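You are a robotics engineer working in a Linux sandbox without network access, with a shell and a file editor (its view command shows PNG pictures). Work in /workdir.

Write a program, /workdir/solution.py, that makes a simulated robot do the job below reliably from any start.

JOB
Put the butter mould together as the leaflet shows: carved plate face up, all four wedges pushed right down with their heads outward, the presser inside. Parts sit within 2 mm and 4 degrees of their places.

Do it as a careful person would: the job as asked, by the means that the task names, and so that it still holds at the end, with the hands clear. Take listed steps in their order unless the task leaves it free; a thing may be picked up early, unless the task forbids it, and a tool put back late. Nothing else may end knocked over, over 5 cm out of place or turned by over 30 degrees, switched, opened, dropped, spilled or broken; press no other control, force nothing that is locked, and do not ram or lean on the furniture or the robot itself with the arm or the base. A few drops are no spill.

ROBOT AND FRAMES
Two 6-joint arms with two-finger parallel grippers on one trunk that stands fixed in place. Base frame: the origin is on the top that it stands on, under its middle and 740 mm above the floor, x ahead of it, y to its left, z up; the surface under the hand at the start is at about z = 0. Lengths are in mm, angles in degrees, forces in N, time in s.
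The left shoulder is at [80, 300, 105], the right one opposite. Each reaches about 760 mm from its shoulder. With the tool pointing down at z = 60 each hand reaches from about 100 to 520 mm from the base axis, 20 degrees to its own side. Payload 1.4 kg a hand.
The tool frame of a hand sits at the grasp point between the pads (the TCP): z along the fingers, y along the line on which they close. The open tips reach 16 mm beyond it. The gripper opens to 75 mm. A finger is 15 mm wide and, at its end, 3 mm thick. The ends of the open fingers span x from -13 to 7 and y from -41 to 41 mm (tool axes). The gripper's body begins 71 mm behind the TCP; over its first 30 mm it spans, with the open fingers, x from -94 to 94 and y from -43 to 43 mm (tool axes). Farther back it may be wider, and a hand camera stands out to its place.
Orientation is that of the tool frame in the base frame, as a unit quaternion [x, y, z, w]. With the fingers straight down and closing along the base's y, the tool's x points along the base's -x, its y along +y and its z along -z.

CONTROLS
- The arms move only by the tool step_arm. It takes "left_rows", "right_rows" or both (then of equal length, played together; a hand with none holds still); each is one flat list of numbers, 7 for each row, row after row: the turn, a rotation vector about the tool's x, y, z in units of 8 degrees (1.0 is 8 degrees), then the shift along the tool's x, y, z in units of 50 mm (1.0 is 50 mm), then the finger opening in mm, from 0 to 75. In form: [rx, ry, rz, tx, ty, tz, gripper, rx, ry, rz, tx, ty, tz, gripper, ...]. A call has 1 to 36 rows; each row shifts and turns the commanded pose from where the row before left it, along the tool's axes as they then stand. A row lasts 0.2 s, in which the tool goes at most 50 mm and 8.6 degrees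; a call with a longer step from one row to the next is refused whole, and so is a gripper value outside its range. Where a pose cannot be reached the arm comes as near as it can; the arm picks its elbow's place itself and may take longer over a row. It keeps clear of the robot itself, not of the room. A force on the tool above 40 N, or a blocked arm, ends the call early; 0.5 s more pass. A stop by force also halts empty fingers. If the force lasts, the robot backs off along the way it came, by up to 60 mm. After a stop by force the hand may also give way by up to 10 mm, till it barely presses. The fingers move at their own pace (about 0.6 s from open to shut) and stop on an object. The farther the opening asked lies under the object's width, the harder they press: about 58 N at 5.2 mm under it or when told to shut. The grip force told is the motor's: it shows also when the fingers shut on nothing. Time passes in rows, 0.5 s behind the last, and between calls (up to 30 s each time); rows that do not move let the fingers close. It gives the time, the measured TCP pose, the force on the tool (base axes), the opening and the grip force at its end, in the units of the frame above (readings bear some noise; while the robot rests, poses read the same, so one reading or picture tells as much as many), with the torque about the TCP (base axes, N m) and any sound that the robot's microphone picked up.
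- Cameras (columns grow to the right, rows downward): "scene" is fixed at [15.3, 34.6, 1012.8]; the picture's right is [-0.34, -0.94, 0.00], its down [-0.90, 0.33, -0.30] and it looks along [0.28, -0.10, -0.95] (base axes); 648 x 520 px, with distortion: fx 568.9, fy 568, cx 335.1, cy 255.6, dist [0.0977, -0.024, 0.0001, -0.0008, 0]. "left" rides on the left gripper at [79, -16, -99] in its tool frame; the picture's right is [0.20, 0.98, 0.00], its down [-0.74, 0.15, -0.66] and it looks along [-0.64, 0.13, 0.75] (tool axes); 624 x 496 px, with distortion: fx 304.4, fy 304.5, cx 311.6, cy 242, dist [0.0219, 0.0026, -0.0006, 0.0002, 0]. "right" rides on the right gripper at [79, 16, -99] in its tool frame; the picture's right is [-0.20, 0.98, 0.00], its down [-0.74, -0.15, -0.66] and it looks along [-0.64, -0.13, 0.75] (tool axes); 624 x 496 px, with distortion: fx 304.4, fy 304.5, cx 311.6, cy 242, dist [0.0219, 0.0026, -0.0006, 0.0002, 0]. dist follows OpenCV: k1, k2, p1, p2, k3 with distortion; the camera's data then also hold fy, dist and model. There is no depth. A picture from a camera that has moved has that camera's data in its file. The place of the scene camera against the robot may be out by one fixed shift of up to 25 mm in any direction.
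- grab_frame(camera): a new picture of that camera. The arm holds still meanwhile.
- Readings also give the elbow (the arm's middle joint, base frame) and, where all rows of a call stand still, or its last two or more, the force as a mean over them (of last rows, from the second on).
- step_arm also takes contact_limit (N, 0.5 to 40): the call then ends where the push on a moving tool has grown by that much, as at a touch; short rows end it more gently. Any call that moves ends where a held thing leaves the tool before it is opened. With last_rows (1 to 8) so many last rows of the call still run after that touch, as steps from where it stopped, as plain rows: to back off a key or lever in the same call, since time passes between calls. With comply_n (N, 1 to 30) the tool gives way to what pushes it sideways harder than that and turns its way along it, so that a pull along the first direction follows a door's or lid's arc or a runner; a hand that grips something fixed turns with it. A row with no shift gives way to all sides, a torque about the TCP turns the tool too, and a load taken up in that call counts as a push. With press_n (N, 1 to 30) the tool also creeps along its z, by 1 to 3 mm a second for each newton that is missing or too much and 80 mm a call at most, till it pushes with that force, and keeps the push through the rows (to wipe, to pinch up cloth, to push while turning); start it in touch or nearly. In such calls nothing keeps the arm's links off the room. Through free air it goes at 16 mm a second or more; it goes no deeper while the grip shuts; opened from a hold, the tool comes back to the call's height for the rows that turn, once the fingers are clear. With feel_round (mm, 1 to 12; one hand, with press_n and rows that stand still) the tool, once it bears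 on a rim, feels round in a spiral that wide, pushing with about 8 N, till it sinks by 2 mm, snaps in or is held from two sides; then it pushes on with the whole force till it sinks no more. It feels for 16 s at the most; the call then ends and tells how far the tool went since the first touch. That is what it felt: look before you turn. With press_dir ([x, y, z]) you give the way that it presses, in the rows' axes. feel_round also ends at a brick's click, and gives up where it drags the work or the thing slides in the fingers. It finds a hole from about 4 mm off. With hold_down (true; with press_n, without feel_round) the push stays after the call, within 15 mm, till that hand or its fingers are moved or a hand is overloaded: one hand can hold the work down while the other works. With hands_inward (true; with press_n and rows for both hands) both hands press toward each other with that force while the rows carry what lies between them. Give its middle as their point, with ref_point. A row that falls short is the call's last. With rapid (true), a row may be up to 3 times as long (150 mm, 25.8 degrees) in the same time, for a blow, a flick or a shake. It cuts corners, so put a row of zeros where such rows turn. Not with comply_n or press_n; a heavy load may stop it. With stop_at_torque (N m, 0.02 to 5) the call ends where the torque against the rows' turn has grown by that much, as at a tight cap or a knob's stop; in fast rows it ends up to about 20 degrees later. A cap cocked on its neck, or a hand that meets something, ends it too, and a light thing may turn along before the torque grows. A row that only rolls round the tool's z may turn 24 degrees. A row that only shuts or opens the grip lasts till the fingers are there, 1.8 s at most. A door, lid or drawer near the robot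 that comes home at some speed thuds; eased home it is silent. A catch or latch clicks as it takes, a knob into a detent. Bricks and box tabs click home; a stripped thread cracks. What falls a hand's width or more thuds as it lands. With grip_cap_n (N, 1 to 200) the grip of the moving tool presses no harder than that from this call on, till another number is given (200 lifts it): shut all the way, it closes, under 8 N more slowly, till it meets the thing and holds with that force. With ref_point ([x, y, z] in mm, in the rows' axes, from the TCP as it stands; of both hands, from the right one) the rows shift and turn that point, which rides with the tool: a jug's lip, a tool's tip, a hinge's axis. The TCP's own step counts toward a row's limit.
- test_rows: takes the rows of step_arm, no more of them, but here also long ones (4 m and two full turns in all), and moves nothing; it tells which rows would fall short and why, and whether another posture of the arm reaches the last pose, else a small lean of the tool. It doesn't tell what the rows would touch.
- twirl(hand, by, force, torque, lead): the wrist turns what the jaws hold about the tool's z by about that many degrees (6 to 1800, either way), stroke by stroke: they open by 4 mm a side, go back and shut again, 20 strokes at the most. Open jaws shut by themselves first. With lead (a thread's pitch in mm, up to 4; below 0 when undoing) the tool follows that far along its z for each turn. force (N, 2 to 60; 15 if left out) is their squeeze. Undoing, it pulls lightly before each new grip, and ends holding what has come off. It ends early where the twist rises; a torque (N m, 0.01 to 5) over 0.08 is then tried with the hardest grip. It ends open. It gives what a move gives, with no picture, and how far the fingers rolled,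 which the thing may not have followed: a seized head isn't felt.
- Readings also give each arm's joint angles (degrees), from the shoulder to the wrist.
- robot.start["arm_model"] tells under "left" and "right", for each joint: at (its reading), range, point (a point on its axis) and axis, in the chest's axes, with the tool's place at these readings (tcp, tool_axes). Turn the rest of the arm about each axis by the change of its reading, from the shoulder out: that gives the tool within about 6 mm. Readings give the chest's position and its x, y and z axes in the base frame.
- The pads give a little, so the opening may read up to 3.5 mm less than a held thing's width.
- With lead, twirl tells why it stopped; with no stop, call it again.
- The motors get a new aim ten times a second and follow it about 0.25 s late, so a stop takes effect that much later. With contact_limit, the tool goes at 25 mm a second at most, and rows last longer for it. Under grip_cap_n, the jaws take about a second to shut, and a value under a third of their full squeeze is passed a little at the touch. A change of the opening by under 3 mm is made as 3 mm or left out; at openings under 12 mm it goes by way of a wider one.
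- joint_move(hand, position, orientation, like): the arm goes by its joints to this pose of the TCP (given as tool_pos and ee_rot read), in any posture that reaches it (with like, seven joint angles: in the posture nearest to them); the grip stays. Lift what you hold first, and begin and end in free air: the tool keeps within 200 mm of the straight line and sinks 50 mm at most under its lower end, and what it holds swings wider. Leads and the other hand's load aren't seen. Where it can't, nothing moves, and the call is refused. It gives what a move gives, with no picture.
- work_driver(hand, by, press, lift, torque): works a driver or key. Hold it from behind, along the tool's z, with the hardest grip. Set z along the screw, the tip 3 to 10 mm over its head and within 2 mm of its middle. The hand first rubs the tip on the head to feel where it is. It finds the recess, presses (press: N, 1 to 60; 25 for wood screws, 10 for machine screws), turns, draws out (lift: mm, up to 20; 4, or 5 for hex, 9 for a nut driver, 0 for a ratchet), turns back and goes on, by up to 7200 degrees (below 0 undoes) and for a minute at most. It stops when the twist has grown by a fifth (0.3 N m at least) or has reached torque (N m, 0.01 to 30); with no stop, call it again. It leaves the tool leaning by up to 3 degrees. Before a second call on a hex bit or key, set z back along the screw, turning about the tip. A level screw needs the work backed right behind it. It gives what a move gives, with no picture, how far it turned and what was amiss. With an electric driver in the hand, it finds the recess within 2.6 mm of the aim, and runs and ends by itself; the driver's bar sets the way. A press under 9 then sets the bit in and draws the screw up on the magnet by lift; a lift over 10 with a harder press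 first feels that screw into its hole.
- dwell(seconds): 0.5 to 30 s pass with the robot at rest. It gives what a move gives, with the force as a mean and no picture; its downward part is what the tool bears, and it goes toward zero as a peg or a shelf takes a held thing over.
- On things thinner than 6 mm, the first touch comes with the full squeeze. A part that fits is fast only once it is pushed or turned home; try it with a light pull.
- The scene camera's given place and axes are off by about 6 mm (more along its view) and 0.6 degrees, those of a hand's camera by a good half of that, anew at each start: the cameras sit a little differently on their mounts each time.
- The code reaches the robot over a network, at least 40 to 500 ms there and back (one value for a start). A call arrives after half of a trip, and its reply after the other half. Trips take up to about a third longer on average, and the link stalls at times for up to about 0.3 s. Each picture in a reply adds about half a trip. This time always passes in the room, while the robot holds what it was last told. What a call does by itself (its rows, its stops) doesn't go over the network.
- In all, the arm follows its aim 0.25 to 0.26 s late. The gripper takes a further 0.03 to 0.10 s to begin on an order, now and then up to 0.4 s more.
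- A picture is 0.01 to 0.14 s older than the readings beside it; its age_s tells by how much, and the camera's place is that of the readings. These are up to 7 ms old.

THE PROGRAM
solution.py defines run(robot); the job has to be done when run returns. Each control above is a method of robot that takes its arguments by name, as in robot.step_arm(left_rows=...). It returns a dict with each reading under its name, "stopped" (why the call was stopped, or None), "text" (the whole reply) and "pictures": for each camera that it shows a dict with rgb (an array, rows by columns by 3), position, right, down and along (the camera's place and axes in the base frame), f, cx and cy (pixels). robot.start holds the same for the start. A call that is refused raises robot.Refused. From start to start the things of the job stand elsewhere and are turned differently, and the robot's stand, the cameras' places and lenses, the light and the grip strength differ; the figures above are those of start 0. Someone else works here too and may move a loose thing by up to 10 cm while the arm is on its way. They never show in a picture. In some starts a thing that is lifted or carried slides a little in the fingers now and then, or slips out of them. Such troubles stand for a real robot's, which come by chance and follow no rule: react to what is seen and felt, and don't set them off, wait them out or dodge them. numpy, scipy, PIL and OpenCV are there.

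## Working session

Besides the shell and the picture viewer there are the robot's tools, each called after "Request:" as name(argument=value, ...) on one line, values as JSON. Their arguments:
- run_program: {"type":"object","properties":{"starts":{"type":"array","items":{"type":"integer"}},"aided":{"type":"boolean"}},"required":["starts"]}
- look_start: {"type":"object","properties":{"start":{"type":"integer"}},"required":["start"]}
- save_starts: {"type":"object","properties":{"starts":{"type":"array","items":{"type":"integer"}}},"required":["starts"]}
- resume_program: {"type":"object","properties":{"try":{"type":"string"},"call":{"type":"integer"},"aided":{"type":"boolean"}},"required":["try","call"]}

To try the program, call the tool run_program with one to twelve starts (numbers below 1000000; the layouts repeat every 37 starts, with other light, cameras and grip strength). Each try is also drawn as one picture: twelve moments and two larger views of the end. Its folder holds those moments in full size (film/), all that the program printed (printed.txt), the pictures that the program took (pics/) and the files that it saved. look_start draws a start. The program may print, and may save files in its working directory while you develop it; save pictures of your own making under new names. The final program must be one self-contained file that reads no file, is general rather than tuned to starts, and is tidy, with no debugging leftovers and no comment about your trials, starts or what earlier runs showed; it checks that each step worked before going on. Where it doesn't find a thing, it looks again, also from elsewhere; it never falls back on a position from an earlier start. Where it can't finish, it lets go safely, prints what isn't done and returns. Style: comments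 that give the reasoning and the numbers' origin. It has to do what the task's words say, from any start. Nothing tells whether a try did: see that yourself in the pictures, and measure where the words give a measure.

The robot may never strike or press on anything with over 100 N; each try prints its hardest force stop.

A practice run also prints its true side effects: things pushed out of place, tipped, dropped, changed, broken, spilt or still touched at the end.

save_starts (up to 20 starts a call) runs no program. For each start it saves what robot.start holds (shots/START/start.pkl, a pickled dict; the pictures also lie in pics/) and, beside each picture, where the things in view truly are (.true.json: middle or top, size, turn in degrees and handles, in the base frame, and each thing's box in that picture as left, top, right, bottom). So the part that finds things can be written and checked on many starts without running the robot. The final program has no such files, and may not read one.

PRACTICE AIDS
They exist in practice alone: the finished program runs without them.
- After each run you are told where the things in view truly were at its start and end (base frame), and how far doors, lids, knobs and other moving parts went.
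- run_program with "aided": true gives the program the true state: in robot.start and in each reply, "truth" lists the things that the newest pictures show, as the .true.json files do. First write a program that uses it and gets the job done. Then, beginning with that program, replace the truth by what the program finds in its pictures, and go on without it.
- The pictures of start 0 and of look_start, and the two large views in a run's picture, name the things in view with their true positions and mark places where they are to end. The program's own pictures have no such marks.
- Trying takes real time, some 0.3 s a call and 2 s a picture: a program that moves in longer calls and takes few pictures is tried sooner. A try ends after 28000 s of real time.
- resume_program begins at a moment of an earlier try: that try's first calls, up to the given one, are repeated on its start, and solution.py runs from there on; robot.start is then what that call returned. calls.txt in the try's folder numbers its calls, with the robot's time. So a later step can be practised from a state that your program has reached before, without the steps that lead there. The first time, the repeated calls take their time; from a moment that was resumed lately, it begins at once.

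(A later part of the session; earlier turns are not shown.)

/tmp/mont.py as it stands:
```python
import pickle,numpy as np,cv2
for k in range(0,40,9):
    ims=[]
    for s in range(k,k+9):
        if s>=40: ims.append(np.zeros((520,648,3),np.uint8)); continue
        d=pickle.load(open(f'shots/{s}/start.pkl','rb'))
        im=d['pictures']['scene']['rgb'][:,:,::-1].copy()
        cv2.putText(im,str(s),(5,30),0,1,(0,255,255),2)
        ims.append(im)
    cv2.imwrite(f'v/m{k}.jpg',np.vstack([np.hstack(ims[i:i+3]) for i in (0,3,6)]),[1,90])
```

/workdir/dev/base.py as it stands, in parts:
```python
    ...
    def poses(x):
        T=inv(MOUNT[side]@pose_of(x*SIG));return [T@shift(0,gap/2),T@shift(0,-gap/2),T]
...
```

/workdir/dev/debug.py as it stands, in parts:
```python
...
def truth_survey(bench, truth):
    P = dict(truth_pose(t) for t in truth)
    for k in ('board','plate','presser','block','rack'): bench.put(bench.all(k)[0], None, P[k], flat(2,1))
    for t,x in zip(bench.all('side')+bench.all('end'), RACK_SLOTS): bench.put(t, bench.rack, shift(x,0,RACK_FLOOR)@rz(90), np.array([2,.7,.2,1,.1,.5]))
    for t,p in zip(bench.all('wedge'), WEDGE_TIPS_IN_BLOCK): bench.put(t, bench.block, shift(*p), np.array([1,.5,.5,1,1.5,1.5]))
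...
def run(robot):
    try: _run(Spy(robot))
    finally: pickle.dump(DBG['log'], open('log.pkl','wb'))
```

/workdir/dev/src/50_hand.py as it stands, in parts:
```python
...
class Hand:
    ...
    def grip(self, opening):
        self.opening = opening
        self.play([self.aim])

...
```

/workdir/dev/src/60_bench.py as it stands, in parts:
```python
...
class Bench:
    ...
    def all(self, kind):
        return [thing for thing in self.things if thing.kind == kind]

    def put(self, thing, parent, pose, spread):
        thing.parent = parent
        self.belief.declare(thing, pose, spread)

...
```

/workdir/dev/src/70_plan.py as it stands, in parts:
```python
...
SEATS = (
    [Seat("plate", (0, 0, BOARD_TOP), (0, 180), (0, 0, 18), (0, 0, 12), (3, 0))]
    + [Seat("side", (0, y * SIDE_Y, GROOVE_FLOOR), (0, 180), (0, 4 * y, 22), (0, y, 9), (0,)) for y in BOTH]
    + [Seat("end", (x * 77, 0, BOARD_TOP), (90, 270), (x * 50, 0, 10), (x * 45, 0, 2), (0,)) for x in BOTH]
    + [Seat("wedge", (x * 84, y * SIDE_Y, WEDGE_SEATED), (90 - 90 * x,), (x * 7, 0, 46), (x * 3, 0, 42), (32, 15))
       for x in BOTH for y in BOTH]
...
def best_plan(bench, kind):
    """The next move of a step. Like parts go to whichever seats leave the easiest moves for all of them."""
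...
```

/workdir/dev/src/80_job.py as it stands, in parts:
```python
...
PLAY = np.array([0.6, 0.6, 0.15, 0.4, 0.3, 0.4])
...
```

```bash
cd /workdir/dev/src; cat 70_plan.py 80_job.py; cd ..; cat debug.py x1.py build.py
```

```text
# ---------------------------------------------------------------------------
# Planning: which hand takes which part, how, and to which seat
# ---------------------------------------------------------------------------


class Grip:
    """The tool's pose in a part's frame. Leaning about the closing line is what extends an arm's reach."""

    def __init__(self, point, yaw, lean, width, opening, toward_camera=0.0, penalty=0.0):
        self.pose = shift(*point) @ rz(yaw) @ shift(-toward_camera) @ ry(lean) @ DOWN
        self.width, self.opening, self.cost = width, opening, (lean / 20) ** 2 + penalty


def grips_of(kind):
    leans = range(-65, 41, 5)
    if kind == "plate":
        return [Grip((0, 0, TIP + 1.5), yaw, lean, 56, 75) for yaw in (0, 180) for lean in leans]
    if kind == "side":
        # Held 15 mm off its middle, a side shows its near tenon to the camera.
        return [Grip((0, 0, 60), yaw, lean, 15, 32, 15) for yaw in (0, 180) for lean in leans]
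    if kind == "end":
        return [Grip((0, 0, 66), yaw, lean, 14, 30, 5) for yaw in (0, 180) for lean in leans]
    if kind == "wedge":
        return ([Grip((10, 0, 70), yaw, lean, 7, 25) for yaw in (0, 180) for lean in leans]
                + [Grip((9.5, 0, 70), yaw, lean, 19, 32, penalty=1) for yaw in (90, 270) for lean in leans])
    if kind == "presser":
        return [Grip((0, 0, 74), yaw, lean, 28, 55) for yaw in range(0, 360, 15) for lean in leans]
    return []


GRIPS = {kind: grips_of(kind) for kind in STOCK}
# How far a part must rise, without turning, to come free of where it stands.
LIFT = {"plate": 15, "side": 18, "end": 18, "wedge": 30, "presser": 15, "block": 15}


class Seat:
    """A part's place on the board.

    poses: one, or two where the part fits either way round. hover: the shift from
    there at which it is free of all else. gate: the shift just short of the first
    touch. stages: the heights to go down to, each a little under a rim to be passed.
    """

    def __init__(self, kind, place, yaws, hover, gate, stages):
        self.kind, self.poses = kind, [shift(*place) @ rz(yaw) for yaw in yaws]
        self.hover, self.gate, self.stages = shift(*hover), shift(*gate), stages
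        self.way_in = [self.hover, self.gate, shift(z=stages[-1])]


WEDGE_SEATED = GROOVE_FLOOR + TENON_TOP - 37.8  # the head then rests on the tenon
SEATS = (
    [Seat("plate", (0, 0, BOARD_TOP), (0, 180), (0, 0, 18), (0, 0, 12), (3, 0))]
    + [Seat("side", (0, y * SIDE_Y, GROOVE_FLOOR), (0, 180), (0, 4 * y, 22), (0, y, 9), (0,)) for y in BOTH]
    + [Seat("end", (x * 77, 0, BOARD_TOP), (90, 270), (x * 50, 0, 10), (x * 45, 0, 2), (0,)) for x in BOTH]
    + [Seat("wedge", (x * 84, y * SIDE_Y, WEDGE_SEATED), (90 - 90 * x,), (x * 7, 0, 46), (x * 3, 0, 42), (32, 15))
       for x in BOTH for y in BOTH]
    + [Seat("presser", (0, 0, PLATE_TOP), (0, 180), (0, 0, 73), (0, 0, 69), (59, 48, 0))])


class Plan:
    def __init__(self, cost, hand, part, grip, seat, pose):
        self.cost, self.hand, self.part, self.grip, self.seat, self.pose = cost, hand, part, grip, seat, pose


def room_for(hand, poses, grips):
    """For each grip, how far the joints stay from their limits with the part at all these poses."""
    tools = np.array(poses)[:, None] @ np.array([grip.pose for grip in grips])
    return hand.joints(tools)[1].min(0)


def hand_fits(bench, hand, part, grip, poses):
    points = apply(grip.pose, hand.points(grip.opening))
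    points = np.vstack([apply(pose, points) for pose in poses])
    own = part.solid.depth(apply(grip.pose, hand.points(grip.opening))).min()
    return points[:, 2].min() > 0.5 and own > 2 and bench.clearance(points, [part], 3.0) > 2


def plan_for(bench, part, seat):
    """The easiest way for one hand to take the part to the seat, or None."""
    grips, here, board = GRIPS[part.kind], part.pose(), bench.board.pose()
    taking = [here, shift(z=LIFT[part.kind]) @ here]
    options = []
    for hand, pose in itertools.product(bench.hands, seat.poses):
        placing = [board @ step @ pose for step in seat.way_in]
        for grip, room in zip(grips, room_for(hand, taking + placing, grips)):
            if room > 2:
                options.append((Plan(grip.cost + 12 / room, hand, part, grip, seat, pose), placing))
    for plan, placing in sorted(options, key=lambda option: option[0].cost):
        if hand_fits(bench, plan.hand, part, plan.grip, [here] + placing):
            return plan
    return None


def best_plan(bench, kind):
    """The next move of a step. Like parts go to whichever seats leave the easiest moves for all of them."""
    parts = [part for part in bench.all(kind) if part.seat is None]
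    seats = [seat for seat in SEATS if seat.kind == kind and all(part.seat is not seat for part in bench.things)]
    plans = {(part, seat): plan_for(bench, part, seat) for part in parts for seat in seats}
    choices = [[plans[pair] for pair in zip(parts, order)] for order in itertools.permutations(seats)]
    best = min(choices, key=lambda choice: sum(plan.cost if plan else 100 for plan in choice))
    return min(filter(None, best), key=lambda plan: plan.cost, default=None)

# ---------------------------------------------------------------------------
# The job
# ---------------------------------------------------------------------------

IN_HAND = np.array([0.8, 0.5, 0.6, 1.0, 0.8, 0.8])
PRESS = 4.0  # mm beyond a touch; the soft arm then presses with about 1 N for each
# How far a seated part can lie off its place: mm and degrees.
PLAY = np.array([0.6, 0.6, 0.15, 0.4, 0.3, 0.4])


def take(bench, plan):
    hand, part, grip = plan.hand, plan.part, plan.grip
    hand.opening = grip.opening
    bench.go_above(hand, part.pose() @ grip.pose)
    bench.look(hand)
    bench.sink(hand, part.pose() @ grip.pose, 34)
    bench.look(hand)
    bench.sink(hand, part.pose() @ grip.pose, 5, settle=True)
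    bench.look(hand)
    hand.move(part.pose() @ grip.pose, speed=CREEP, shaking=True)
    before = inv(hand.pose()) @ part.pose()
    hand.grip(0)
    error = vector_of(before @ grip.pose)
    print("grip error", error, "gap", hand.gap)
    bench.put(part, hand, pose_of(error * [1, 0, 1, 0, 1, 0]) @ inv(grip.pose), IN_HAND)
    hand.load = part
    hand.move(shift(z=LIFT[part.kind]) @ hand.pose())
    bench.look(hand)


def tool_for(bench, plan, step):
    """Where the tool must be for the held part to be at its seat, shifted by step."""
    return bench.board.pose() @ step @ plan.pose @ inv(bench.belief.values[plan.part])


def miss_of(bench, plan):
    """The part's shift and turn from its seat, in the board's axes."""
    pose = inv(bench.board.pose()) @ plan.part.pose()
    return np.r_[pose[:3, 3] - plan.pose[:3, 3], vector_of(pose @ inv(plan.pose))[3:]]


def line_up(bench, plan):
    """Brings the part to the gate, looking and correcting till it is there within a millimetre."""
    gate = plan.seat.gate
    for _ in range(3):
        plan.hand.move(tool_for(bench, plan, gate), settle=True)
        bench.look(plan.hand)
        miss = miss_of(bench, plan) - np.r_[gate[:3, 3], 0, 0, 0]
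        print("line up", miss)
        if norm(miss[:3]) < 1.2 and abs(miss[5]) < 0.6:
            break


def bring(bench, plan):
    hand = plan.hand
    bench.go_above(hand, tool_for(bench, plan, plan.seat.hover))
    bench.look(hand)
    bench.sink(hand, tool_for(bench, plan, plan.seat.hover), 0, settle=True)
    bench.look(hand)


def circle_on(bench, plan, radius):
    """Rubs the part round on the rim that it stands on, tipped so that its leading edge can drop in."""
    height = miss_of(bench, plan)[2] - PRESS
    centre, goals = shift(*plan.pose[:3, 3]), []
    for angle in range(0, 405, 45):
        tipped = centre @ rz(angle) @ shift(radius) @ ry(0.4 * radius) @ rz(-angle) @ inv(centre)
        goals.append(tool_for(bench, plan, shift(z=height) @ tipped))
    plan.hand.move(*goals, tool_for(bench, plan, shift(z=height)), speed=1.5 * CREEP)


def lower_in(bench, plan):
    """Lowers the part into its seat. Returns whether it got there."""
    hand, seat = plan.hand, plan.seat
    line_up(bench, plan)
    for stage in seat.stages:
        beyond = PRESS if stage == 0 else 0
        hand.move(tool_for(bench, plan, shift(seat.gate[0, 3] * (stage > 20), 0, miss_of(bench, plan)[2] - 1)),
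                  tool_for(bench, plan, shift(seat.gate[0, 3] * (stage > 20), 0, stage - beyond)), speed=CREEP, shaking=True)
        print("stage", stage, miss_of(bench, plan), force(hand))
        for radius in (3.0, 4.0, 5.0, 6.0, None):
            if miss_of(bench, plan)[2] < stage + 2.5:
                break
            if radius is None:
                return False
            circle_on(bench, plan, radius)
            print("circle", radius, miss_of(bench, plan), force(hand))
    bench.belief.loosen(bench.board, flat(1.0, 0.3))
    bench.look(hand)
    print("seen", miss_of(bench, plan))
    return True


def slide_on(bench, plan):
    hand, out = plan.hand, np.sign(plan.pose[0, 3])
    line_up(bench, plan)
    for x in (26, -PRESS):
        hand.move(tool_for(bench, plan, shift(out * (abs(miss_of(bench, plan)[0]) - 1), 0, 0.5)),
                  tool_for(bench, plan, shift(out * x, 0, 0.5)), speed=CREEP, shaking=True)
        print("slid", x, miss_of(bench, plan), force(hand))
        bench.belief.loosen(bench.board, flat(3.0, 1.0))
        bench.look(hand)
        print("seen", miss_of(bench, plan))
    return True


def let_go(bench, plan):
    hand, part = plan.hand, plan.part
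    hand.relax()
    hand.grip(min(75, plan.grip.width + 14))
    hand.load = None
    bench.put(part, bench.board, plan.pose, np.array([1.5, 1.5, 6 if part.kind == "wedge" else 2, 1.5, 1.5, 1.5]))
    part.seat = plan.seat
    hand.follow(bench.rise(hand, hand.pose(), hand.points(75), 115), SLOW)
    hand.grip(75)
    bench.look(hand, [part])
    print("placed", part.kind, miss_of(bench, plan))
    if part.kind != "wedge":
        bench.put(part, bench.board, plan.pose, PLAY)

# ===== development only =====
import pickle, time
np.set_printoptions(suppress=True, precision=2, linewidth=170)
DBG = dict(n=0, fits=[], log=[])
def overlay_all(view, fits, z=2, gamma=.75):
    im = (255*(np.clip(view.rgb[:,:,::-1],0,255)/255.)**gamma).astype(np.uint8)
    im = cv2.resize(im,None,fx=z,fy=z,interpolation=cv2.INTER_CUBIC)
    for fit in fits:
        if not hasattr(fit,'edges'): continue
        e = Edges(view, fit.items, fit._poses, 3)
        if not len(e.pixels): continue
        o,w = edge_peaks(*e.strength(view,3),3); m = (w*np.exp(-.5*(o/.6)**2)).max(1)
        for (u,v),mm,b in zip((e.pixels+.5)*z-.5,m,e.bare):
            cv2.circle(im,(int(u*8),int(v*8)),5,((0,255,0) if b else (255,255,0)) if mm>.15 else (0,0,255),-1,cv2.LINE_AA,3)
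    return np.ascontiguousarray(im[::-1,::-1])
_polish = Fit.polish
def polish(self,*a,**k):
    _polish(self,*a,**k); self._poses = self.poses_of(self.x); DBG['fits'].append(self); return self
Fit.polish = polish
_accept = Bench.accept
def accept(self, fit):
    fit._ok = True; _accept(self, fit)
Bench.accept = accept
_picture = Hand.picture
def picture(self):
    DBG['view'] = _picture(self); return DBG['view']
Hand.picture = picture
KIND = {id(v):k for k,v in SHAPES.items()}
_look = Bench.look
def look(self, hand, *a, **k):
    DBG['fits'] = []; t0 = time.process_time()
    seen = _look(self, hand, *a, **k)
    n = DBG['n']; DBG['n'] += 1
    txt = ' | '.join(('' if hasattr(f,'_ok') else 'REJ ')+' '.join('%s %d/%.2f'%(KIND.get(id(i.solid),'f')[:3],c,s) for i,c,s in zip(f.items,f.count,f.support) if i.fitted and c) for f in DBG['fits'][-8:])
    print('  look %d %s call %d (%.1fs) %s'%(n,hand.side[0],DBG.get('calls',0),time.process_time()-t0,txt))
    fits = [f for f in DBG['fits'] if hasattr(f,'_ok')]
    last = [f for f in DBG['fits'] if not hasattr(f,'_ok') and sum(i.fitted for i in f.items)==1][-2:]
    cv2.imwrite('look%03d.jpg'%n, overlay_all(DBG['view'], fits+last), [1,80])
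    V = self.belief.values
    DBG['log'].append(dict(n=n, side=hand.side, call=DBG.get('calls',0), pic=DBG.get('pic'), q=hand.q.copy(), gap=hand.gap, camera=hand.camera(), mount=V[hand.mount], offsets=V[hand.offsets],
        things=[(t.kind, t.pose(), t.held) for t in self.things if t.known], truth=DBG.get('truth')))
    return seen
Bench.look = look
class Spy:
    def __init__(s, robot): s.r = robot; s.start = robot.start; s.Refused = robot.Refused
    def __getattr__(s, name):
        f = getattr(s.r, name)
        def call(**k):
            r = f(**k); DBG['calls'] = DBG.get('calls',0)+1
            if name == 'grab_frame': DBG['pic'] = {a:b for a,b in r['pictures'][k['camera']].items() if a!='rgb'}
            else: DBG['reply'] = r
            if r.get('truth'): DBG['truth'] = r['truth']
            if r.get('stopped'): print('   STOPPED', DBG['calls'], r['stopped'])
            for key in r:
                if 'sound' in key or 'hear' in key: print('   SOUND', DBG['calls'], key, r[key])
            return r
        return call
def truth_pose(t):
    n=t['name'];c=t['centre'];T=shift(c[0],c[1],t['foot_top_z'][0])@rz(t['yaw'])
    k={'mould board':'board','carved plate':'plate','mould side':'side','arched mould end':'end','wedge':'wedge','butter presser':'presser','wedge block':'block','drying rack':'rack','butter mould leaflet':'leaflet'}[n]
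    if k=='end': T=T@rz(90)
    if k=='wedge': T=T@shift(-10)
    return k,T
def force(hand): return np.array(DBG['reply'][hand.side+'_wrist_force'])
def truth_survey(bench, truth):
    P = dict(truth_pose(t) for t in truth)
    for k in ('board','plate','presser','block','rack'): bench.put(bench.all(k)[0], None, P[k], flat(2,1))
    for t,x in zip(bench.all('side')+bench.all('end'), RACK_SLOTS): bench.put(t, bench.rack, shift(x,0,RACK_FLOOR)@rz(90), np.array([2,.7,.2,1,.1,.5]))
    for t,p in zip(bench.all('wedge'), WEDGE_TIPS_IN_BLOCK): bench.put(t, bench.block, shift(*p), np.array([1,.5,.5,1,1.5,1.5]))
_run = run
def run(robot):
    try: _run(Spy(robot))
    finally: pickle.dump(DBG['log'], open('log.pkl','wb'))
def run(robot):
    bench=Bench(robot); truth_survey(bench, robot.start['truth'])
    for kind in ['plate']+['side']*2+['end']*2+['wedge']*4+['presser']:
        plan=best_plan(bench,kind)
        if plan is None: print('NO PLAN',kind); continue
        print('PLAN',kind,plan.hand.side,plan.cost,plan.grip.width)
        take(bench,plan); bring(bench,plan)
        for k in range(3):
            if (slide_on if kind=='end' else lower_in)(bench,plan): break
        let_go(bench,plan)
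    for h in bench.hands: bench.park(h); print(h.side,bench.belief.values[h.offsets])
import glob,sys
s=''.join(open(f).read()+'\n' for f in sorted(glob.glob('/workdir/dev/src/*.py'))).rstrip('\n')+'\n'
while '\n\n\n\n' in s: s=s.replace('\n\n\n\n','\n\n\n')
for f in sys.argv[1:]: s+=open('/workdir/dev/'+f+'.py').read()
compile(s,'solution.py','exec')
open('/workdir/solution.py','w').write(s)
```

View /workdir/runs/012_start0/film.png

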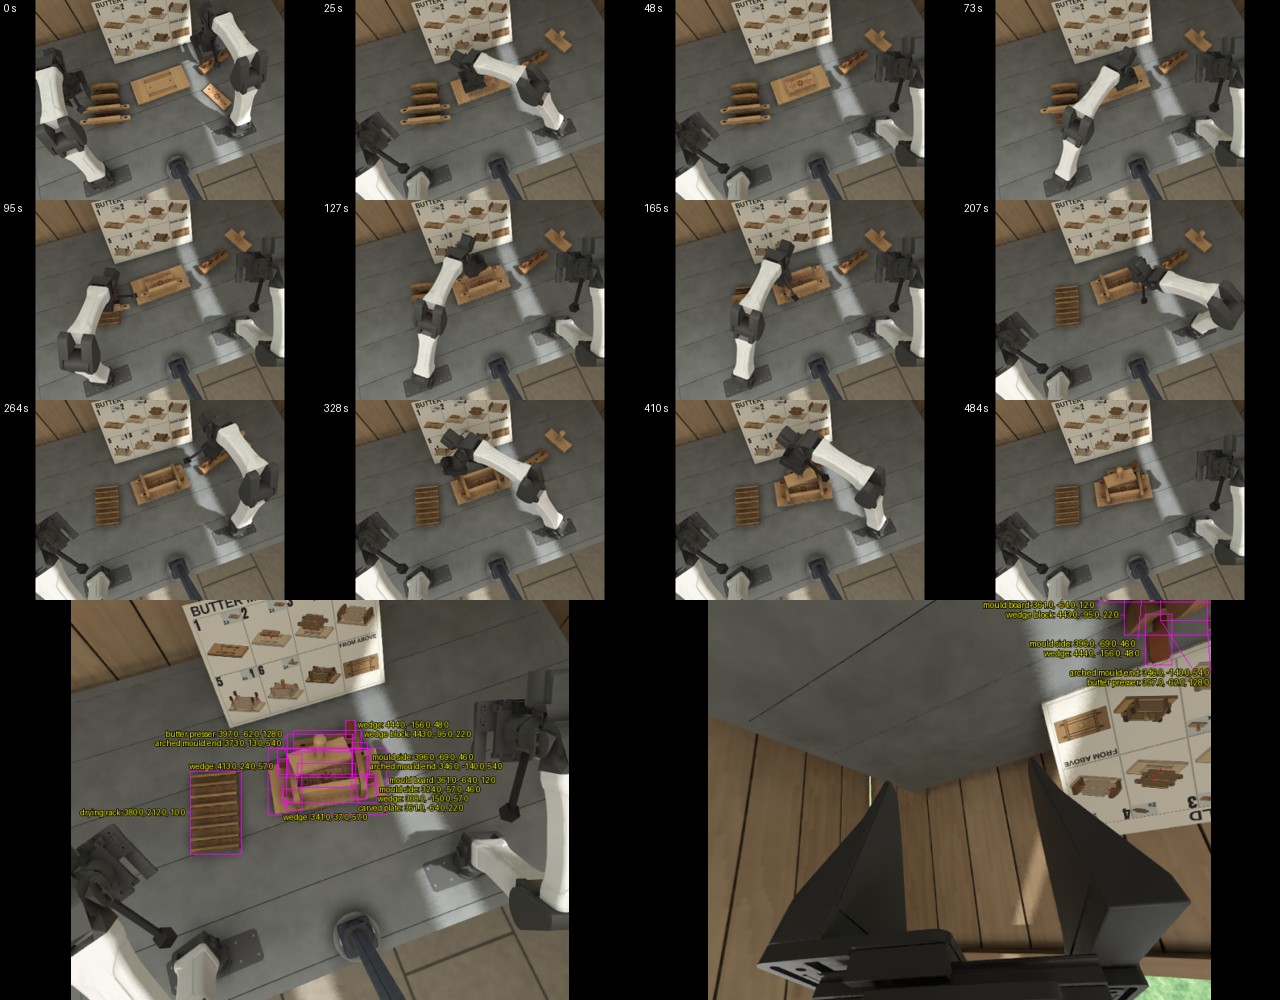

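```bash
cd /workdir; grep -n -A14 "PLAN wedge" runs/012_start0/printed.txt | cut -c1-170 | grep -v "line up" | head -64; cat dev/mont.py; cat dev/lk.py; cat dev/dry.py
```

```text
95:PLAN wedge right 1.2633959161943766 7
96-  look 51 r call 137 (0.2s) wed 18/0.72 wed 74/0.88 wed 69/0.88 wed 58/0.95 pre 119/0.97 blo 91/0.93
97-  look 52 r call 139 (0.2s) wed 23/0.83 wed 79/0.85 wed 79/0.94 wed 68/0.96 pre 103/1.00 blo 91/0.95
98-  look 53 r call 141 (0.1s) wed 28/0.89 wed 92/0.93 wed 94/0.97 wed 81/0.91 pre 88/0.88 blo 72/0.85
99-grip error [-0.61 -0.15  1.57  0.13  0.32  0.01] gap 5.9
100-  look 54 r call 145 (0.2s) wed 30/0.83 wed 84/0.83 wed 9/0.89 pre 77/0.92 blo 86/0.88 | wed 87/0.95
101-  look 55 r call 147 (0.4s) boa 89/1.00 pla 57/0.79 sid 85/0.86 sid 62/0.82 end 121/0.85 wed 44/0.84 wed 32/0.72 wed 21/0.86 pre 84/0.90 blo 85/0.78 | wed 85/0.98
102-  look 56 r call 149 (0.2s) boa 77/0.99 pla 55/0.98 sid 69/0.84 sid 52/0.79 end 134/0.81 wed 43/0.77 wed 20/0.80 wed 7/0.57 pre 9/1.00 blo 109/0.87 | wed 73/0.99
103-  look 57 r call 151 (0.3s) boa 66/0.97 pla 57/0.98 sid 74/0.82 sid 55/0.82 end 136/0.85 wed 35/0.74 wed 21/0.81 wed 6/1.00 pre 2/1.00 blo 105/0.75 | wed 63/0.97
105-  look 58 r call 153 (0.3s) boa 73/0.97 pla 57/0.96 sid 72/0.81 sid 53/0.74 end 137/0.86 wed 35/0.77 wed 20/0.80 wed 4/0.75 blo 103/0.77 | wed 64/0.97
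107-stage 32 [ 3.07  0.76 37.42  0.32  0.   -0.17] [ 0.  -0.1  2. ]
108-circle 3.0 [ 1.17  0.39 37.44  0.24  0.25 -0.33] [-1.1 -1.1  1.4]
109-circle 4.0 [ 1.06  1.   37.45  0.4   0.25 -0.33] [-1.5 -1.1  0.5]
--
117:PLAN wedge right 2.229024013197683 7
118-  look 61 r call 167 (0.1s) wed 96/0.94 wed 68/0.90 wed 54/0.89 pre 103/1.00 blo 150/0.87
119-  look 62 r call 169 (0.1s) wed 101/0.96 wed 70/0.97 wed 56/0.82 pre 91/1.00 blo 147/0.87
120-  look 63 r call 171 (0.1s) wed 118/0.99 wed 77/0.92 wed 58/0.83 pre 77/0.99 blo 129/0.88
121-grip error [ 0.91 -0.99  1.92  0.26 -0.06 -0.26] gap 5.9
122-  look 64 r call 175 (0.2s) wed 32/0.81 wed 10/0.70 pre 90/1.00 blo 136/0.87 | wed 121/0.95
123-  look 65 r call 177 (0.4s) boa 44/0.98 sid 25/0.52 sid 38/0.92 end 108/0.82 rac 602/0.85 | wed 123/0.93
124-  look 66 r call 179 (0.2s) boa 12/1.00 pla 22/0.95 sid 38/0.92 sid 45/0.98 end 132/0.91 rac 540/0.88 | wed 105/0.97
125-  look 67 r call 181 (0.4s) boa 16/1.00 pla 31/1.00 sid 46/0.93 sid 48/1.00 end 141/0.94 rac 517/0.86 | wed 93/0.98
127-  look 68 r call 183 (0.3s) boa 15/1.00 pla 30/1.00 sid 45/0.91 sid 49/1.00 end 142/0.94 rac 526/0.89 | wed 94/0.98
129-stage 32 [-3.5  -0.36 32.17 -0.12  0.06  0.12] [3.7 2.2 1.2]
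130-stage 15 [-2.4   0.35 16.9   0.01  0.38 -0.07] [0.9 0.9 0.4]
131-  look 69 r call 186 (0.2s) boa 20/1.00 pla 38/0.92 sid 57/0.95 sid 46/1.00 end 139/0.87 rac 461/0.87 | wed 47/0.98
--
135:PLAN wedge right 4.956455486049924 7
136-  look 71 r call 193 (0.1s) wed 110/0.92 wed 60/0.95 pre 176/0.93 blo 87/0.98
137-  look 72 r call 195 (0.1s) wed 123/0.96 wed 63/0.89 pre 163/0.97 blo 88/0.90
138-  look 73 r call 197 (0.1s) wed 119/0.99 wed 58/0.83 pre 105/0.96 blo 94/0.84
139-grip error [ 0.92  0.65  2.55  0.12 -0.18 -0.12] gap 5.9
140-  look 74 r call 201 (0.2s) wed 49/0.82 pre 169/0.89 blo 88/0.86 | wed 139/0.86
141-  look 75 r call 203 (0.3s) end 21/0.90 wed 22/1.00 rac 808/0.90 | wed 141/0.93
142-  look 76 r call 205 (0.2s) sid 8/0.88 sid 26/1.00 end 97/0.84 wed 49/0.98 rac 732/0.91 | wed 107/0.93
143-  look 77 r call 207 (0.2s) sid 19/0.95 sid 30/1.00 end 113/0.77 wed 46/0.91 rac 659/0.86 | wed 86/0.94
145-  look 78 r call 209 (0.3s) sid 19/0.79 sid 32/1.00 end 113/0.80 wed 47/0.96 rac 661/0.87 | wed 88/0.91
147-  look 79 r call 211 (0.3s) sid 15/0.80 sid 30/0.97 end 110/0.80 wed 49/0.94 rac 679/0.88 | wed 94/0.96
149-stage 32 [-3.34 -0.66 32.12 -0.17 -0.13  0.22] [-1.7 -1.3  0.2]
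--
155:PLAN wedge right 6.280499411130546 19
156-  look 82 r call 221 (0.1s) boa 4/1.00 wed 110/0.91 pre 192/0.83 blo 31/0.97
157-  look 83 r call 223 (0.1s) wed 110/0.94 pre 199/0.69 blo 59/0.98
158-  look 84 r call 225 (0.1s) wed 100/0.92 pre 195/0.76 blo 123/0.99
159-grip error [ 1.29  1.07  1.45 -0.19  0.4   0.38] gap 18.9
160-  look 85 r call 229 (0.2s) REJ boa 6/0.00 pre 208/0.69 blo 99/0.04 | pre 207/0.69 | wed 120/0.70
161-  look 86 r call 231 (0.2s) REJ sid 12/0.00 end 22/0.05 | wed 128/0.64
162-  look 87 r call 233 (0.1s) end 17/0.59 | wed 129/0.63
163-  look 88 r call 235 (0.1s) REJ end 18/0.39 | wed 127/0.63
165-  look 89 r call 237 (0.1s) end 18/0.56 | wed 128/0.60
167-  look 90 r call 239 (0.1s) sid 1/0.00 end 18/0.56 | wed 127/0.63
169-stage 32 [-1.56 11.87 27.72  1.82  0.82 -0.27] [ 1.4 -0.3  0. ]
import sys,pickle,numpy as np,cv2
def mont(ims,cols,out,scale=1):
    h=max(i.shape[0] for i in ims);w=max(i.shape[1] for i in ims)
    rows=(len(ims)+cols-1)//cols
    M=np.zeros((rows*h,cols*w,3),np.uint8)
    for k,i in enumerate(ims): M[k//cols*h:k//cols*h+i.shape[0],k%cols*w:k%cols*w+i.shape[1]]=i
    if scale!=1: M=cv2.resize(M,None,fx=scale,fy=scale,interpolation=cv2.INTER_CUBIC if scale>1 else cv2.INTER_AREA)
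    cv2.imwrite(out,M,[1,92])
if __name__=='__main__':
    log=pickle.load(open(sys.argv[1]+'/log.pkl','rb'))['log']
    idx=eval(sys.argv[2]);ims=[]
    for i in idx:
        im=log[i]['pic']['rgb'][::-1,::-1,::-1].copy();cv2.putText(im,f"{i} {log[i]['tag']}",(5,20),0,.7,(0,255,255),2);ims.append(im)
    mont(ims,int(sys.argv[3]),'v/m.jpg',float(sys.argv[4]) if len(sys.argv)>4 else 1)
import sys,cv2,glob
sys.path.insert(0,'/workdir/dev')
from mont import mont
d=glob.glob('/workdir/runs/%03d_*'%int(sys.argv[1]))[0];ims=[]
for i in eval(sys.argv[2]):
    im=cv2.imread(d+'/look%03d.jpg'%i);cv2.putText(im,str(i),(8,40),0,1.4,(0,255,255),3);ims.append(im)
cols=int(sys.argv[3]) if len(sys.argv)>3 else 2
mont(ims,cols,'/workdir/v/m.jpg',float(sys.argv[4]) if len(sys.argv)>4 else min(1,1900/1248/cols))
"""Runs solution.py on an ideal robot without pictures: catches typos and reach errors."""
import sys,pickle,os,numpy as np
from scipy.spatial.transform import Rotation
os.makedirs('/tmp/dry',exist_ok=True)
g={};exec(compile(open('/workdir/solution.py').read(),'/workdir/solution.py','exec'),g)
S=int(sys.argv[1]);start=pickle.load(open(f'/workdir/shots/{S}/start.pkl','rb'));start['truth']=pickle.load(open('/workdir/dev/layouts.pkl','rb'))[S%37]
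os.chdir('/tmp/dry')
class Rb:
    class Refused(Exception): pass
    def __init__(s):
        s.start=start;s.r={k:v for k,v in start.items() if k not in('pictures','truth')};s.r['stopped']=None;s.T={};s.n=0
        for sd in('left','right'):
            T=g['shift'](*start[sd+'_tool_pos']);T[:3,:3]=Rotation.from_quat(start[sd+'_ee_rot']).as_matrix();s.T[sd]=T
        s.M={sd:g['inv'](s.T[sd])@g['View'](start['pictures'][sd]).given for sd in s.T}
    def step_arm(s,**k):
        for sd in s.T:
            for r in np.reshape(k.get(sd+'_rows',[]),(-1,7)):
                assert np.linalg.norm(r[:3])*8<=8.6 and np.linalg.norm(r[3:6])<=1,r
                s.T[sd]=s.T[sd]@g['pose_of'](np.r_[r[3:6]*50,r[:3]*8]);s.r[sd+'_finger_gap']=r[6];s.r['t']+=.2
                assert g['inverse'](sd,s.T[sd])[1]>-.5,g['inverse'](sd,s.T[sd])
            s.r[sd+'_tool_pos']=list(s.T[sd][:3,3]);s.r[sd+'_ee_rot']=list(Rotation.from_matrix(s.T[sd][:3,:3]).as_quat())
        return dict(s.r)
    def grab_frame(s,camera):
        p=dict(start['pictures'][camera]);C=s.T[camera]@s.M[camera];p.update(rgb=p['rgb']*0,position=C[:3,3],right=C[:3,0],down=C[:3,1],along=C[:3,2])
        return {'pictures':{camera:p},'stopped':None}
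r=Rb();g['run'](r);print('t',r.r['t'])
```

```bash
cd /workdir; cat > /tmp/m.py <<'E'
import pickle,cv2,numpy as np
ims=[]
for s in range(1,21):
    st=pickle.load(open(f'shots/{s}/start.pkl','rb'))
    p=st['pictures']['scene']; im=cv2.resize(np.asarray(p['rgb'])[:,:,::-1],(320,256),interpolation=cv2.INTER_AREA).copy()
    cv2.putText(im,'%d %s'%(s,np.round(p['position']).astype(int)),(3,14),0,.45,(0,255,255),1); ims.append(im)
cv2.imwrite('v/m.jpg',np.vstack([np.hstack(ims[i:i+5]) for i in range(0,20,5)]),[1,85])
L=pickle.load(open('dev/layouts.pkl','rb'))
print(type(L), L[0] if not isinstance(L,tuple) else L[0][0])
E
python3 /tmp/m.py | cut -c1-1500
```

```text
<class 'dict'> [{'name': 'mould board', 'centre': [394.0, -61.0, 12.0], 'size': [270.0, 124.0, 24.0], 'yaw': -89.0, 'tilt': 0, 'foot_top_z': [0.0, 24.0], 'box': [458, -22, 642, 187]}, {'name': 'carved plate', 'centre': [241.0, -296.0, 6.0], 'size': [138.0, 56.0, 11.0], 'yaw': -157.0, 'tilt': 0, 'foot_top_z': [0.0, 11.0]}, {'name': 'mould side', 'centre': [305.0, 231.0, 43.0], 'size': [220.0, 15.0, 70.0], 'yaw': -104.0, 'tilt': 0, 'foot_top_z': [8.0, 78.0]}, {'name': 'arched mould end', 'centre': [406.0, 205.0, 46.0], 'size': [14.0, 120.0, 76.0], 'yaw': -14.0, 'tilt': 0, 'foot_top_z': [8.0, 84.0]}, {'name': 'wedge', 'centre': [396.0, -298.0, 43.0], 'size': [20.0, 7.0, 74.0], 'yaw': -73.0, 'tilt': 1, 'foot_top_z': [6.0, 80.0], 'box': [288, 136, 327, 199]}, {'name': 'wedge', 'centre': [407.0, -335.0, 43.0], 'size': [20.0, 7.0, 74.0], 'yaw': -73.0, 'tilt': 1, 'foot_top_z': [6.0, 80.0], 'box': [232, 165, 276, 228]}, {'name': 'mould side', 'centre': [356.0, 218.0, 43.0], 'size': [220.0, 15.0, 70.0], 'yaw': -104.0, 'tilt': 0, 'foot_top_z': [8.0, 78.0]}, {'name': 'arched mould end', 'centre': [457.0, 192.0, 46.0], 'size':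 [14.0, 120.0, 76.0], 'yaw': -14.0, 'tilt': 0, 'foot_top_z': [8.0, 84.0]}, {'name': 'wedge', 'centre': [418.0, -371.0, 43.0], 'size': [20.0, 7.0, 74.0], 'yaw': -73.0, 'tilt': 1, 'foot_top_z': [6.0, 80.0], 'box': [185, 190, 233, 253]}, {'name': 'wedge', 'centre': [429.0, -408.0, 43.0], 'size': [20.0, 7.0, 74.0], 'yaw': -73.0, 'tilt': 1, 'foot_top_z': [6.0, 80.0], 'box
```

View /workdir/v/m.jpg

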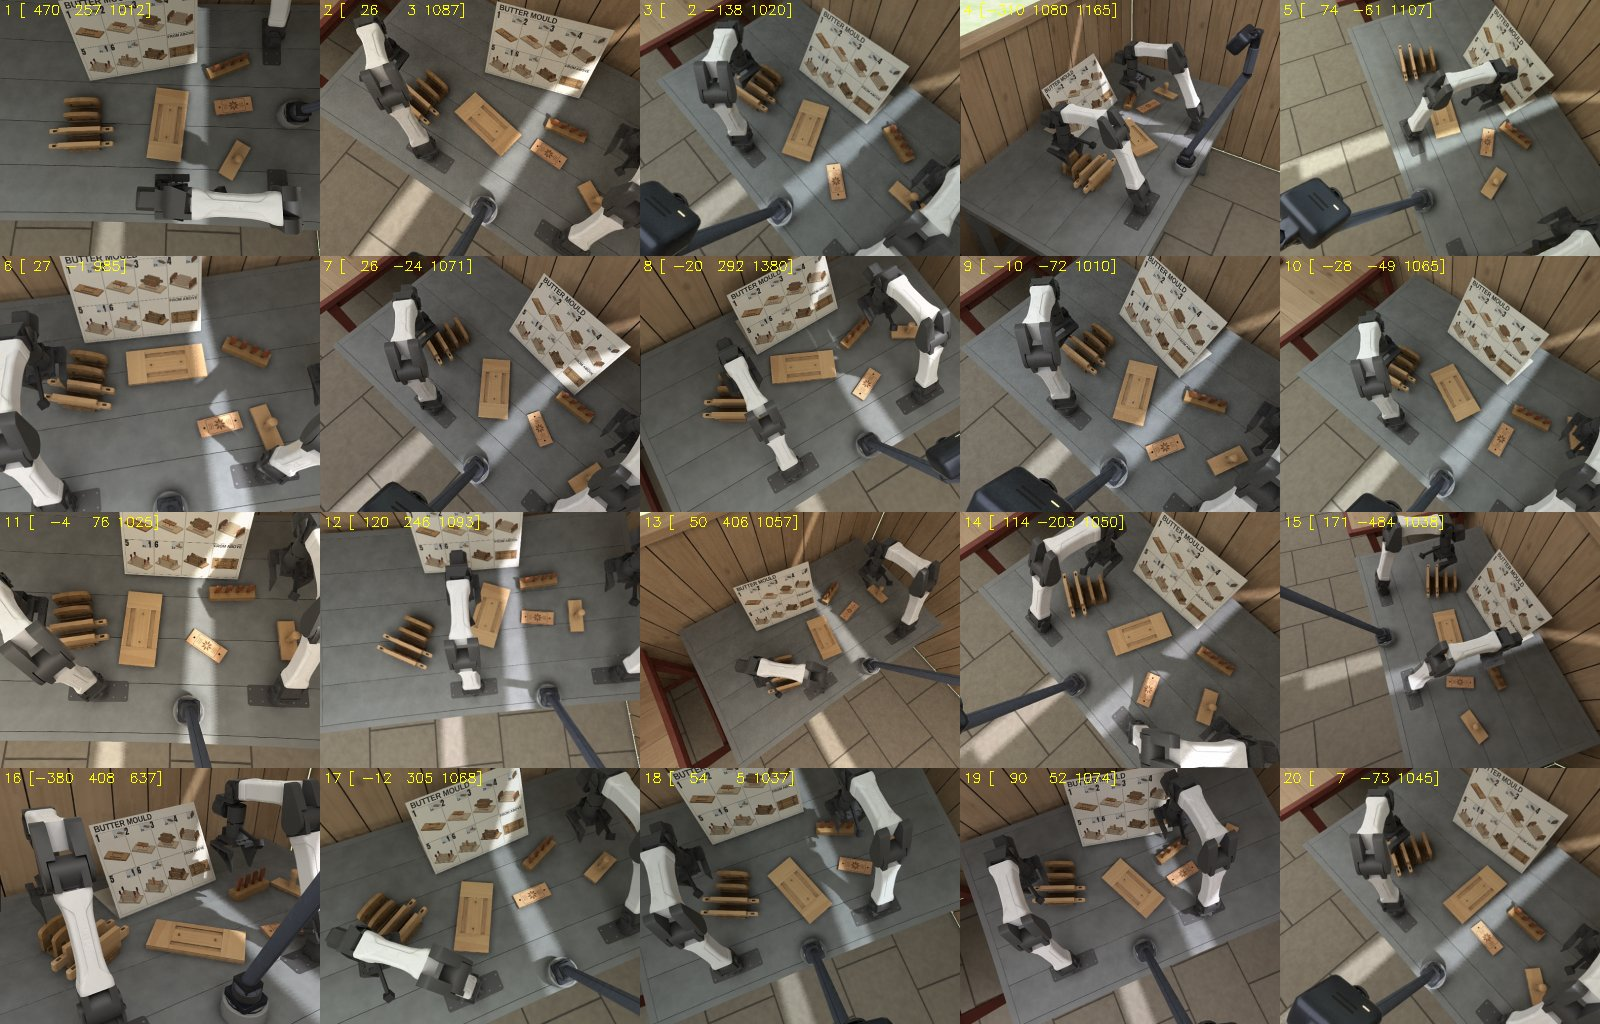

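```bash
cd /workdir; cat > dev/sim.py <<'E'
"""Loads src (+debug helpers) and sets up a bench from a saved layout, no robot."""
import sys,pickle,glob,numpy as np
g={}
src=''.join(open(f).read()+'\n' for f in sorted(glob.glob('/workdir/dev/src/*.py')))
if 'def run(' not in src: src+='def run(robot): pass\n'
open('/tmp/simsrc.py','w').write(src+open('/workdir/dev/debug.py').read())
exec(compile(open('/tmp/simsrc.py').read(),'/tmp/simsrc.py','exec'),globals())
LAY=pickle.load(open('/workdir/dev/layouts.pkl','rb'))
class Still:
    def __init__(s,S): s.start=pickle.load(open(f'/workdir/shots/{S}/start.pkl','rb'))
def bench_for(S):
    b=Bench(Still(S)); truth_survey(b,LAY[S%37]); return b
E
cat > /tmp/f.py <<'E'
import sys; sys.path.insert(0,'/workdir/dev')
from sim import *
for S in range(37):
    if S==1: continue
    b=bench_for(S); out=[]
    for kind in ['plate']+['side']*2+['end']*2+['wedge']*4+['presser']:
        p=best_plan(b,kind)
        if p is None:
            out.append(kind[0].upper()+'---'); part=[t for t in b.all(kind) if t.seat is None][0]; seat=[s for s in SEATS if s.kind==kind and all(t.seat is not s for t in b.things)][0]; pose=seat.poses[0]
        else:
            part,seat,pose=p.part,p.seat,p.pose; lean=np.degrees(np.arccos(-p.grip.pose[2,2]))
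            out.append('%s%s%2d%s'%(kind[0],p.hand.side[0],round(lean),'w' if kind=='wedge' and p.grip.width>10 else ''))
        b.put(part,b.board,pose,PLAY); part.seat=seat
    lf=[t for t in LAY[S] if 'leaf' in t['name']]
    print(S,' '.join(out),'|',(lf[0]['centre'][:2],lf[0]['yaw'],lf[0]['size']) if lf else '')
E
time python3 /tmp/f.py
```

```text
0 pr 5 sl15 sl30 el 5 er45 wr10 wr20 wr10 wr35 pr20 | ([670.0, -96.0], -92.0, [420.0, 193.0, 265.0])
2 pl10 sl 0 sl 0 el 5 el 5 wr10 wr30 wl30 wl35 pr40 | 
3 pl 5 sl 5 sl 5 el 5 el 5 wr30 wr30 W--- W--- pr40 | 
4 pr 0 sl10 sl15 el 0 er60 wr 0 wr10 wr10 wr 0 pr15 | ([643.0, -90.0], -91.0, [420.0, 193.0, 265.0])
5 pl 0 sl 5 sl 5 el10 el10 wl25 wl35 wl40 wl15 pl15 | ([610.0, 429.0], -83.0, [420.0, 193.0, 265.0])
6 pr10 sl30 sr45 el20 E--- wr10 wr25 W--- W--- pr30 | ([679.0, 0.0], -92.0, [420.0, 193.0, 265.0])
7 pl 5 sl 0 sl 0 el 5 el 5 wr10 wr30 wl40 wl45 pr40 | ([627.0, 93.0], -97.0, [420.0, 193.0, 265.0])
8 pl10 sl 0 sl15 el10 el20 wr10 wr10 wr45 W--- pr35 | ([668.0, -14.0], -88.0, [420.0, 193.0, 265.0])
9 pl 5 sl 0 sl 5 el 0 el 5 wl25 wr10 wr30 wl40 pr35 | 
10 pl 5 sl 0 sl 0 el 5 el 5 wr30 wr30 wl35 wl45 pr45 | 
11 pl 5 sl 0 sl 0 el 5 el 5 wl40 wl45 wr35 W--- pr35 | ([584.0, 26.0], -91.0, [420.0, 193.0, 265.0])
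12 pl 5 sl 5 sl 5 el 5 el 5 wl35 wl40 W--- W--- pl30 | ([678.0, 257.0], -91.0, [420.0, 193.0, 265.0])
13 pr 5 sl 5 sl 5 el 5 el 5 wl45 wr45w wl40w W--- pr30 | 
14 pr 5 sl10 sl15 el 5 er50 wr10 wr25 wr25 W--- pr20 | ([663.0, 30.0], -88.0, [420.0, 193.0, 265.0])
15 pr 5 sl10 sl25 el 5 er55 wr 0 wr 5 wr10 wr20 pr15 | ([651.0, -53.0], -82.0, [420.0, 193.0, 265.0])
16 pr 0 sl 5 sl 5 el 5 el15 wr 5 wr 5 wr15 wr15 pr15 | ([583.0, -75.0], -81.0, [420.0, 193.0, 265.0])
17 pl 5 sl 0 sl 0 el 0 E--- wl30 wl40 W--- W--- pr45 | ([634.0, 75.0], -86.0, [420.0, 193.0, 265.0])
18 pr 5 sl 0 sl 5 el 5 el10 wr10 wr10 wr10 wr15 pr15 | ([673.0, 27.0], -89.0, [420.0, 193.0, 265.0])
19 pr 5 sl 0 sl15 el10 el10 wr 5 wr 5 wr15 wr15 pr15 | ([587.0, -150.0], -102.0, [420.0, 193.0, 265.0])
20 pl 5 sl 5 sl 5 el 5 el10 wr25 wl30 wr35 wl35 pr35 | 
21 pr 0 sl10 sl10 el 5 er45 wr 0 wr 5 wr 0 wr10 pr15 | ([677.0, -22.0], -84.0, [420.0, 193.0, 265.0])
22 pr 0 sl 5 sl 5 el 0 el15 wr 5 wr10 wr10 wr 5 pr15 | ([641.0, -162.0], -75.0, [420.0, 193.0, 265.0])
23 pr 5 sl 0 sl10 el10 el10 wr 5 wr 5 wr20 wr25 pr15 | ([689.0, -50.0], -88.0, [420.0, 193.0, 265.0])
24 pr 5 sl 0 sl10 el10 el10 wr 5 wr 5 wr20 wr25 pr15 | ([627.0, -121.0], -94.0, [420.0, 193.0, 265.0])
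25 pr 5 sl10 sl15 el10 el30 wr 5 wr 0 wr25 wr30 pr20 | ([655.0, 61.0], -90.0, [420.0, 193.0, 265.0])
26 pr 5 sl 5 sl10 el 5 el20 wr 5 wr10 wr15 wr20 pr15 | ([603.0, -87.0], -99.0, [420.0, 193.0, 265.0])
27 pr 5 sl 0 sl10 el10 el10 wr30 wr35 wr45w W--- pr15 | ([676.0, -13.0], -86.0, [420.0, 193.0, 265.0])
28 pl 5 sl 5 sl 5 el 0 el15 wr30 wr30 W--- W--- pr40 | ([667.0, 165.0], -90.0, [420.0, 193.0, 265.0])
29 pr 5 sl 0 sl 5 el10 el10 wr10 wr10 wr10 wr45w pr15 | ([655.0, 3.0], -94.0, [420.0, 193.0, 265.0])
30 pl40 sl15 sl40 el15 E--- wr25 wr25 wr45 W--- pr35 | ([690.0, -1.0], -92.0, [420.0, 193.0, 265.0])
31 pr10 sl 5 sl 5 el 5 el15 wr10 wr10 W--- W--- pr25 | ([652.0, -73.0], -84.0, [420.0, 193.0, 265.0])
32 pr 5 sl 5 sl10 el 5 er35 wr10 wr10 wr20 wr45w pr20 | ([635.0, -72.0], -82.0, [420.0, 193.0, 265.0])
33 pr 0 sl 5 sl10 el 0 er45 wr10 wr 5 wr15 wr10 pr15 | ([581.0, -134.0], -84.0, [420.0, 193.0, 265.0])
34 pr 0 sl 5 sl10 el 5 el15 wr 5 wr 5 wr45w W--- pr15 | ([586.0, 31.0], -92.0, [420.0, 193.0, 265.0])
35 pr 5 sl15 sl25 el10 er40 wr 0 wr20 wr25 wr35 pr20 | ([640.0, -26.0], -85.0, [420.0, 193.0, 265.0])
36 pl 5 sl 0 sl 0 el 5 el 5 wr10 wl30 wr30 wl35 pr30 | ([608.0, 44.0], -89.0, [420.0, 193.0, 265.0])
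real	0m13.129s
user	0m16.825s
sys	0m1.299s
```

```bash
cd /workdir; python3 dev/lk.py 12 "[84,85,86,74]" 2 0.6; sed -n 226,230p runs/012_start0/calls.txt | cut -c1-250
```

```text
226 354.6 s step_arm
227 355.7 s step_arm
228 357.2 s step_arm
229 357.3 s grab_frame
230 360.8 s step_arm
```

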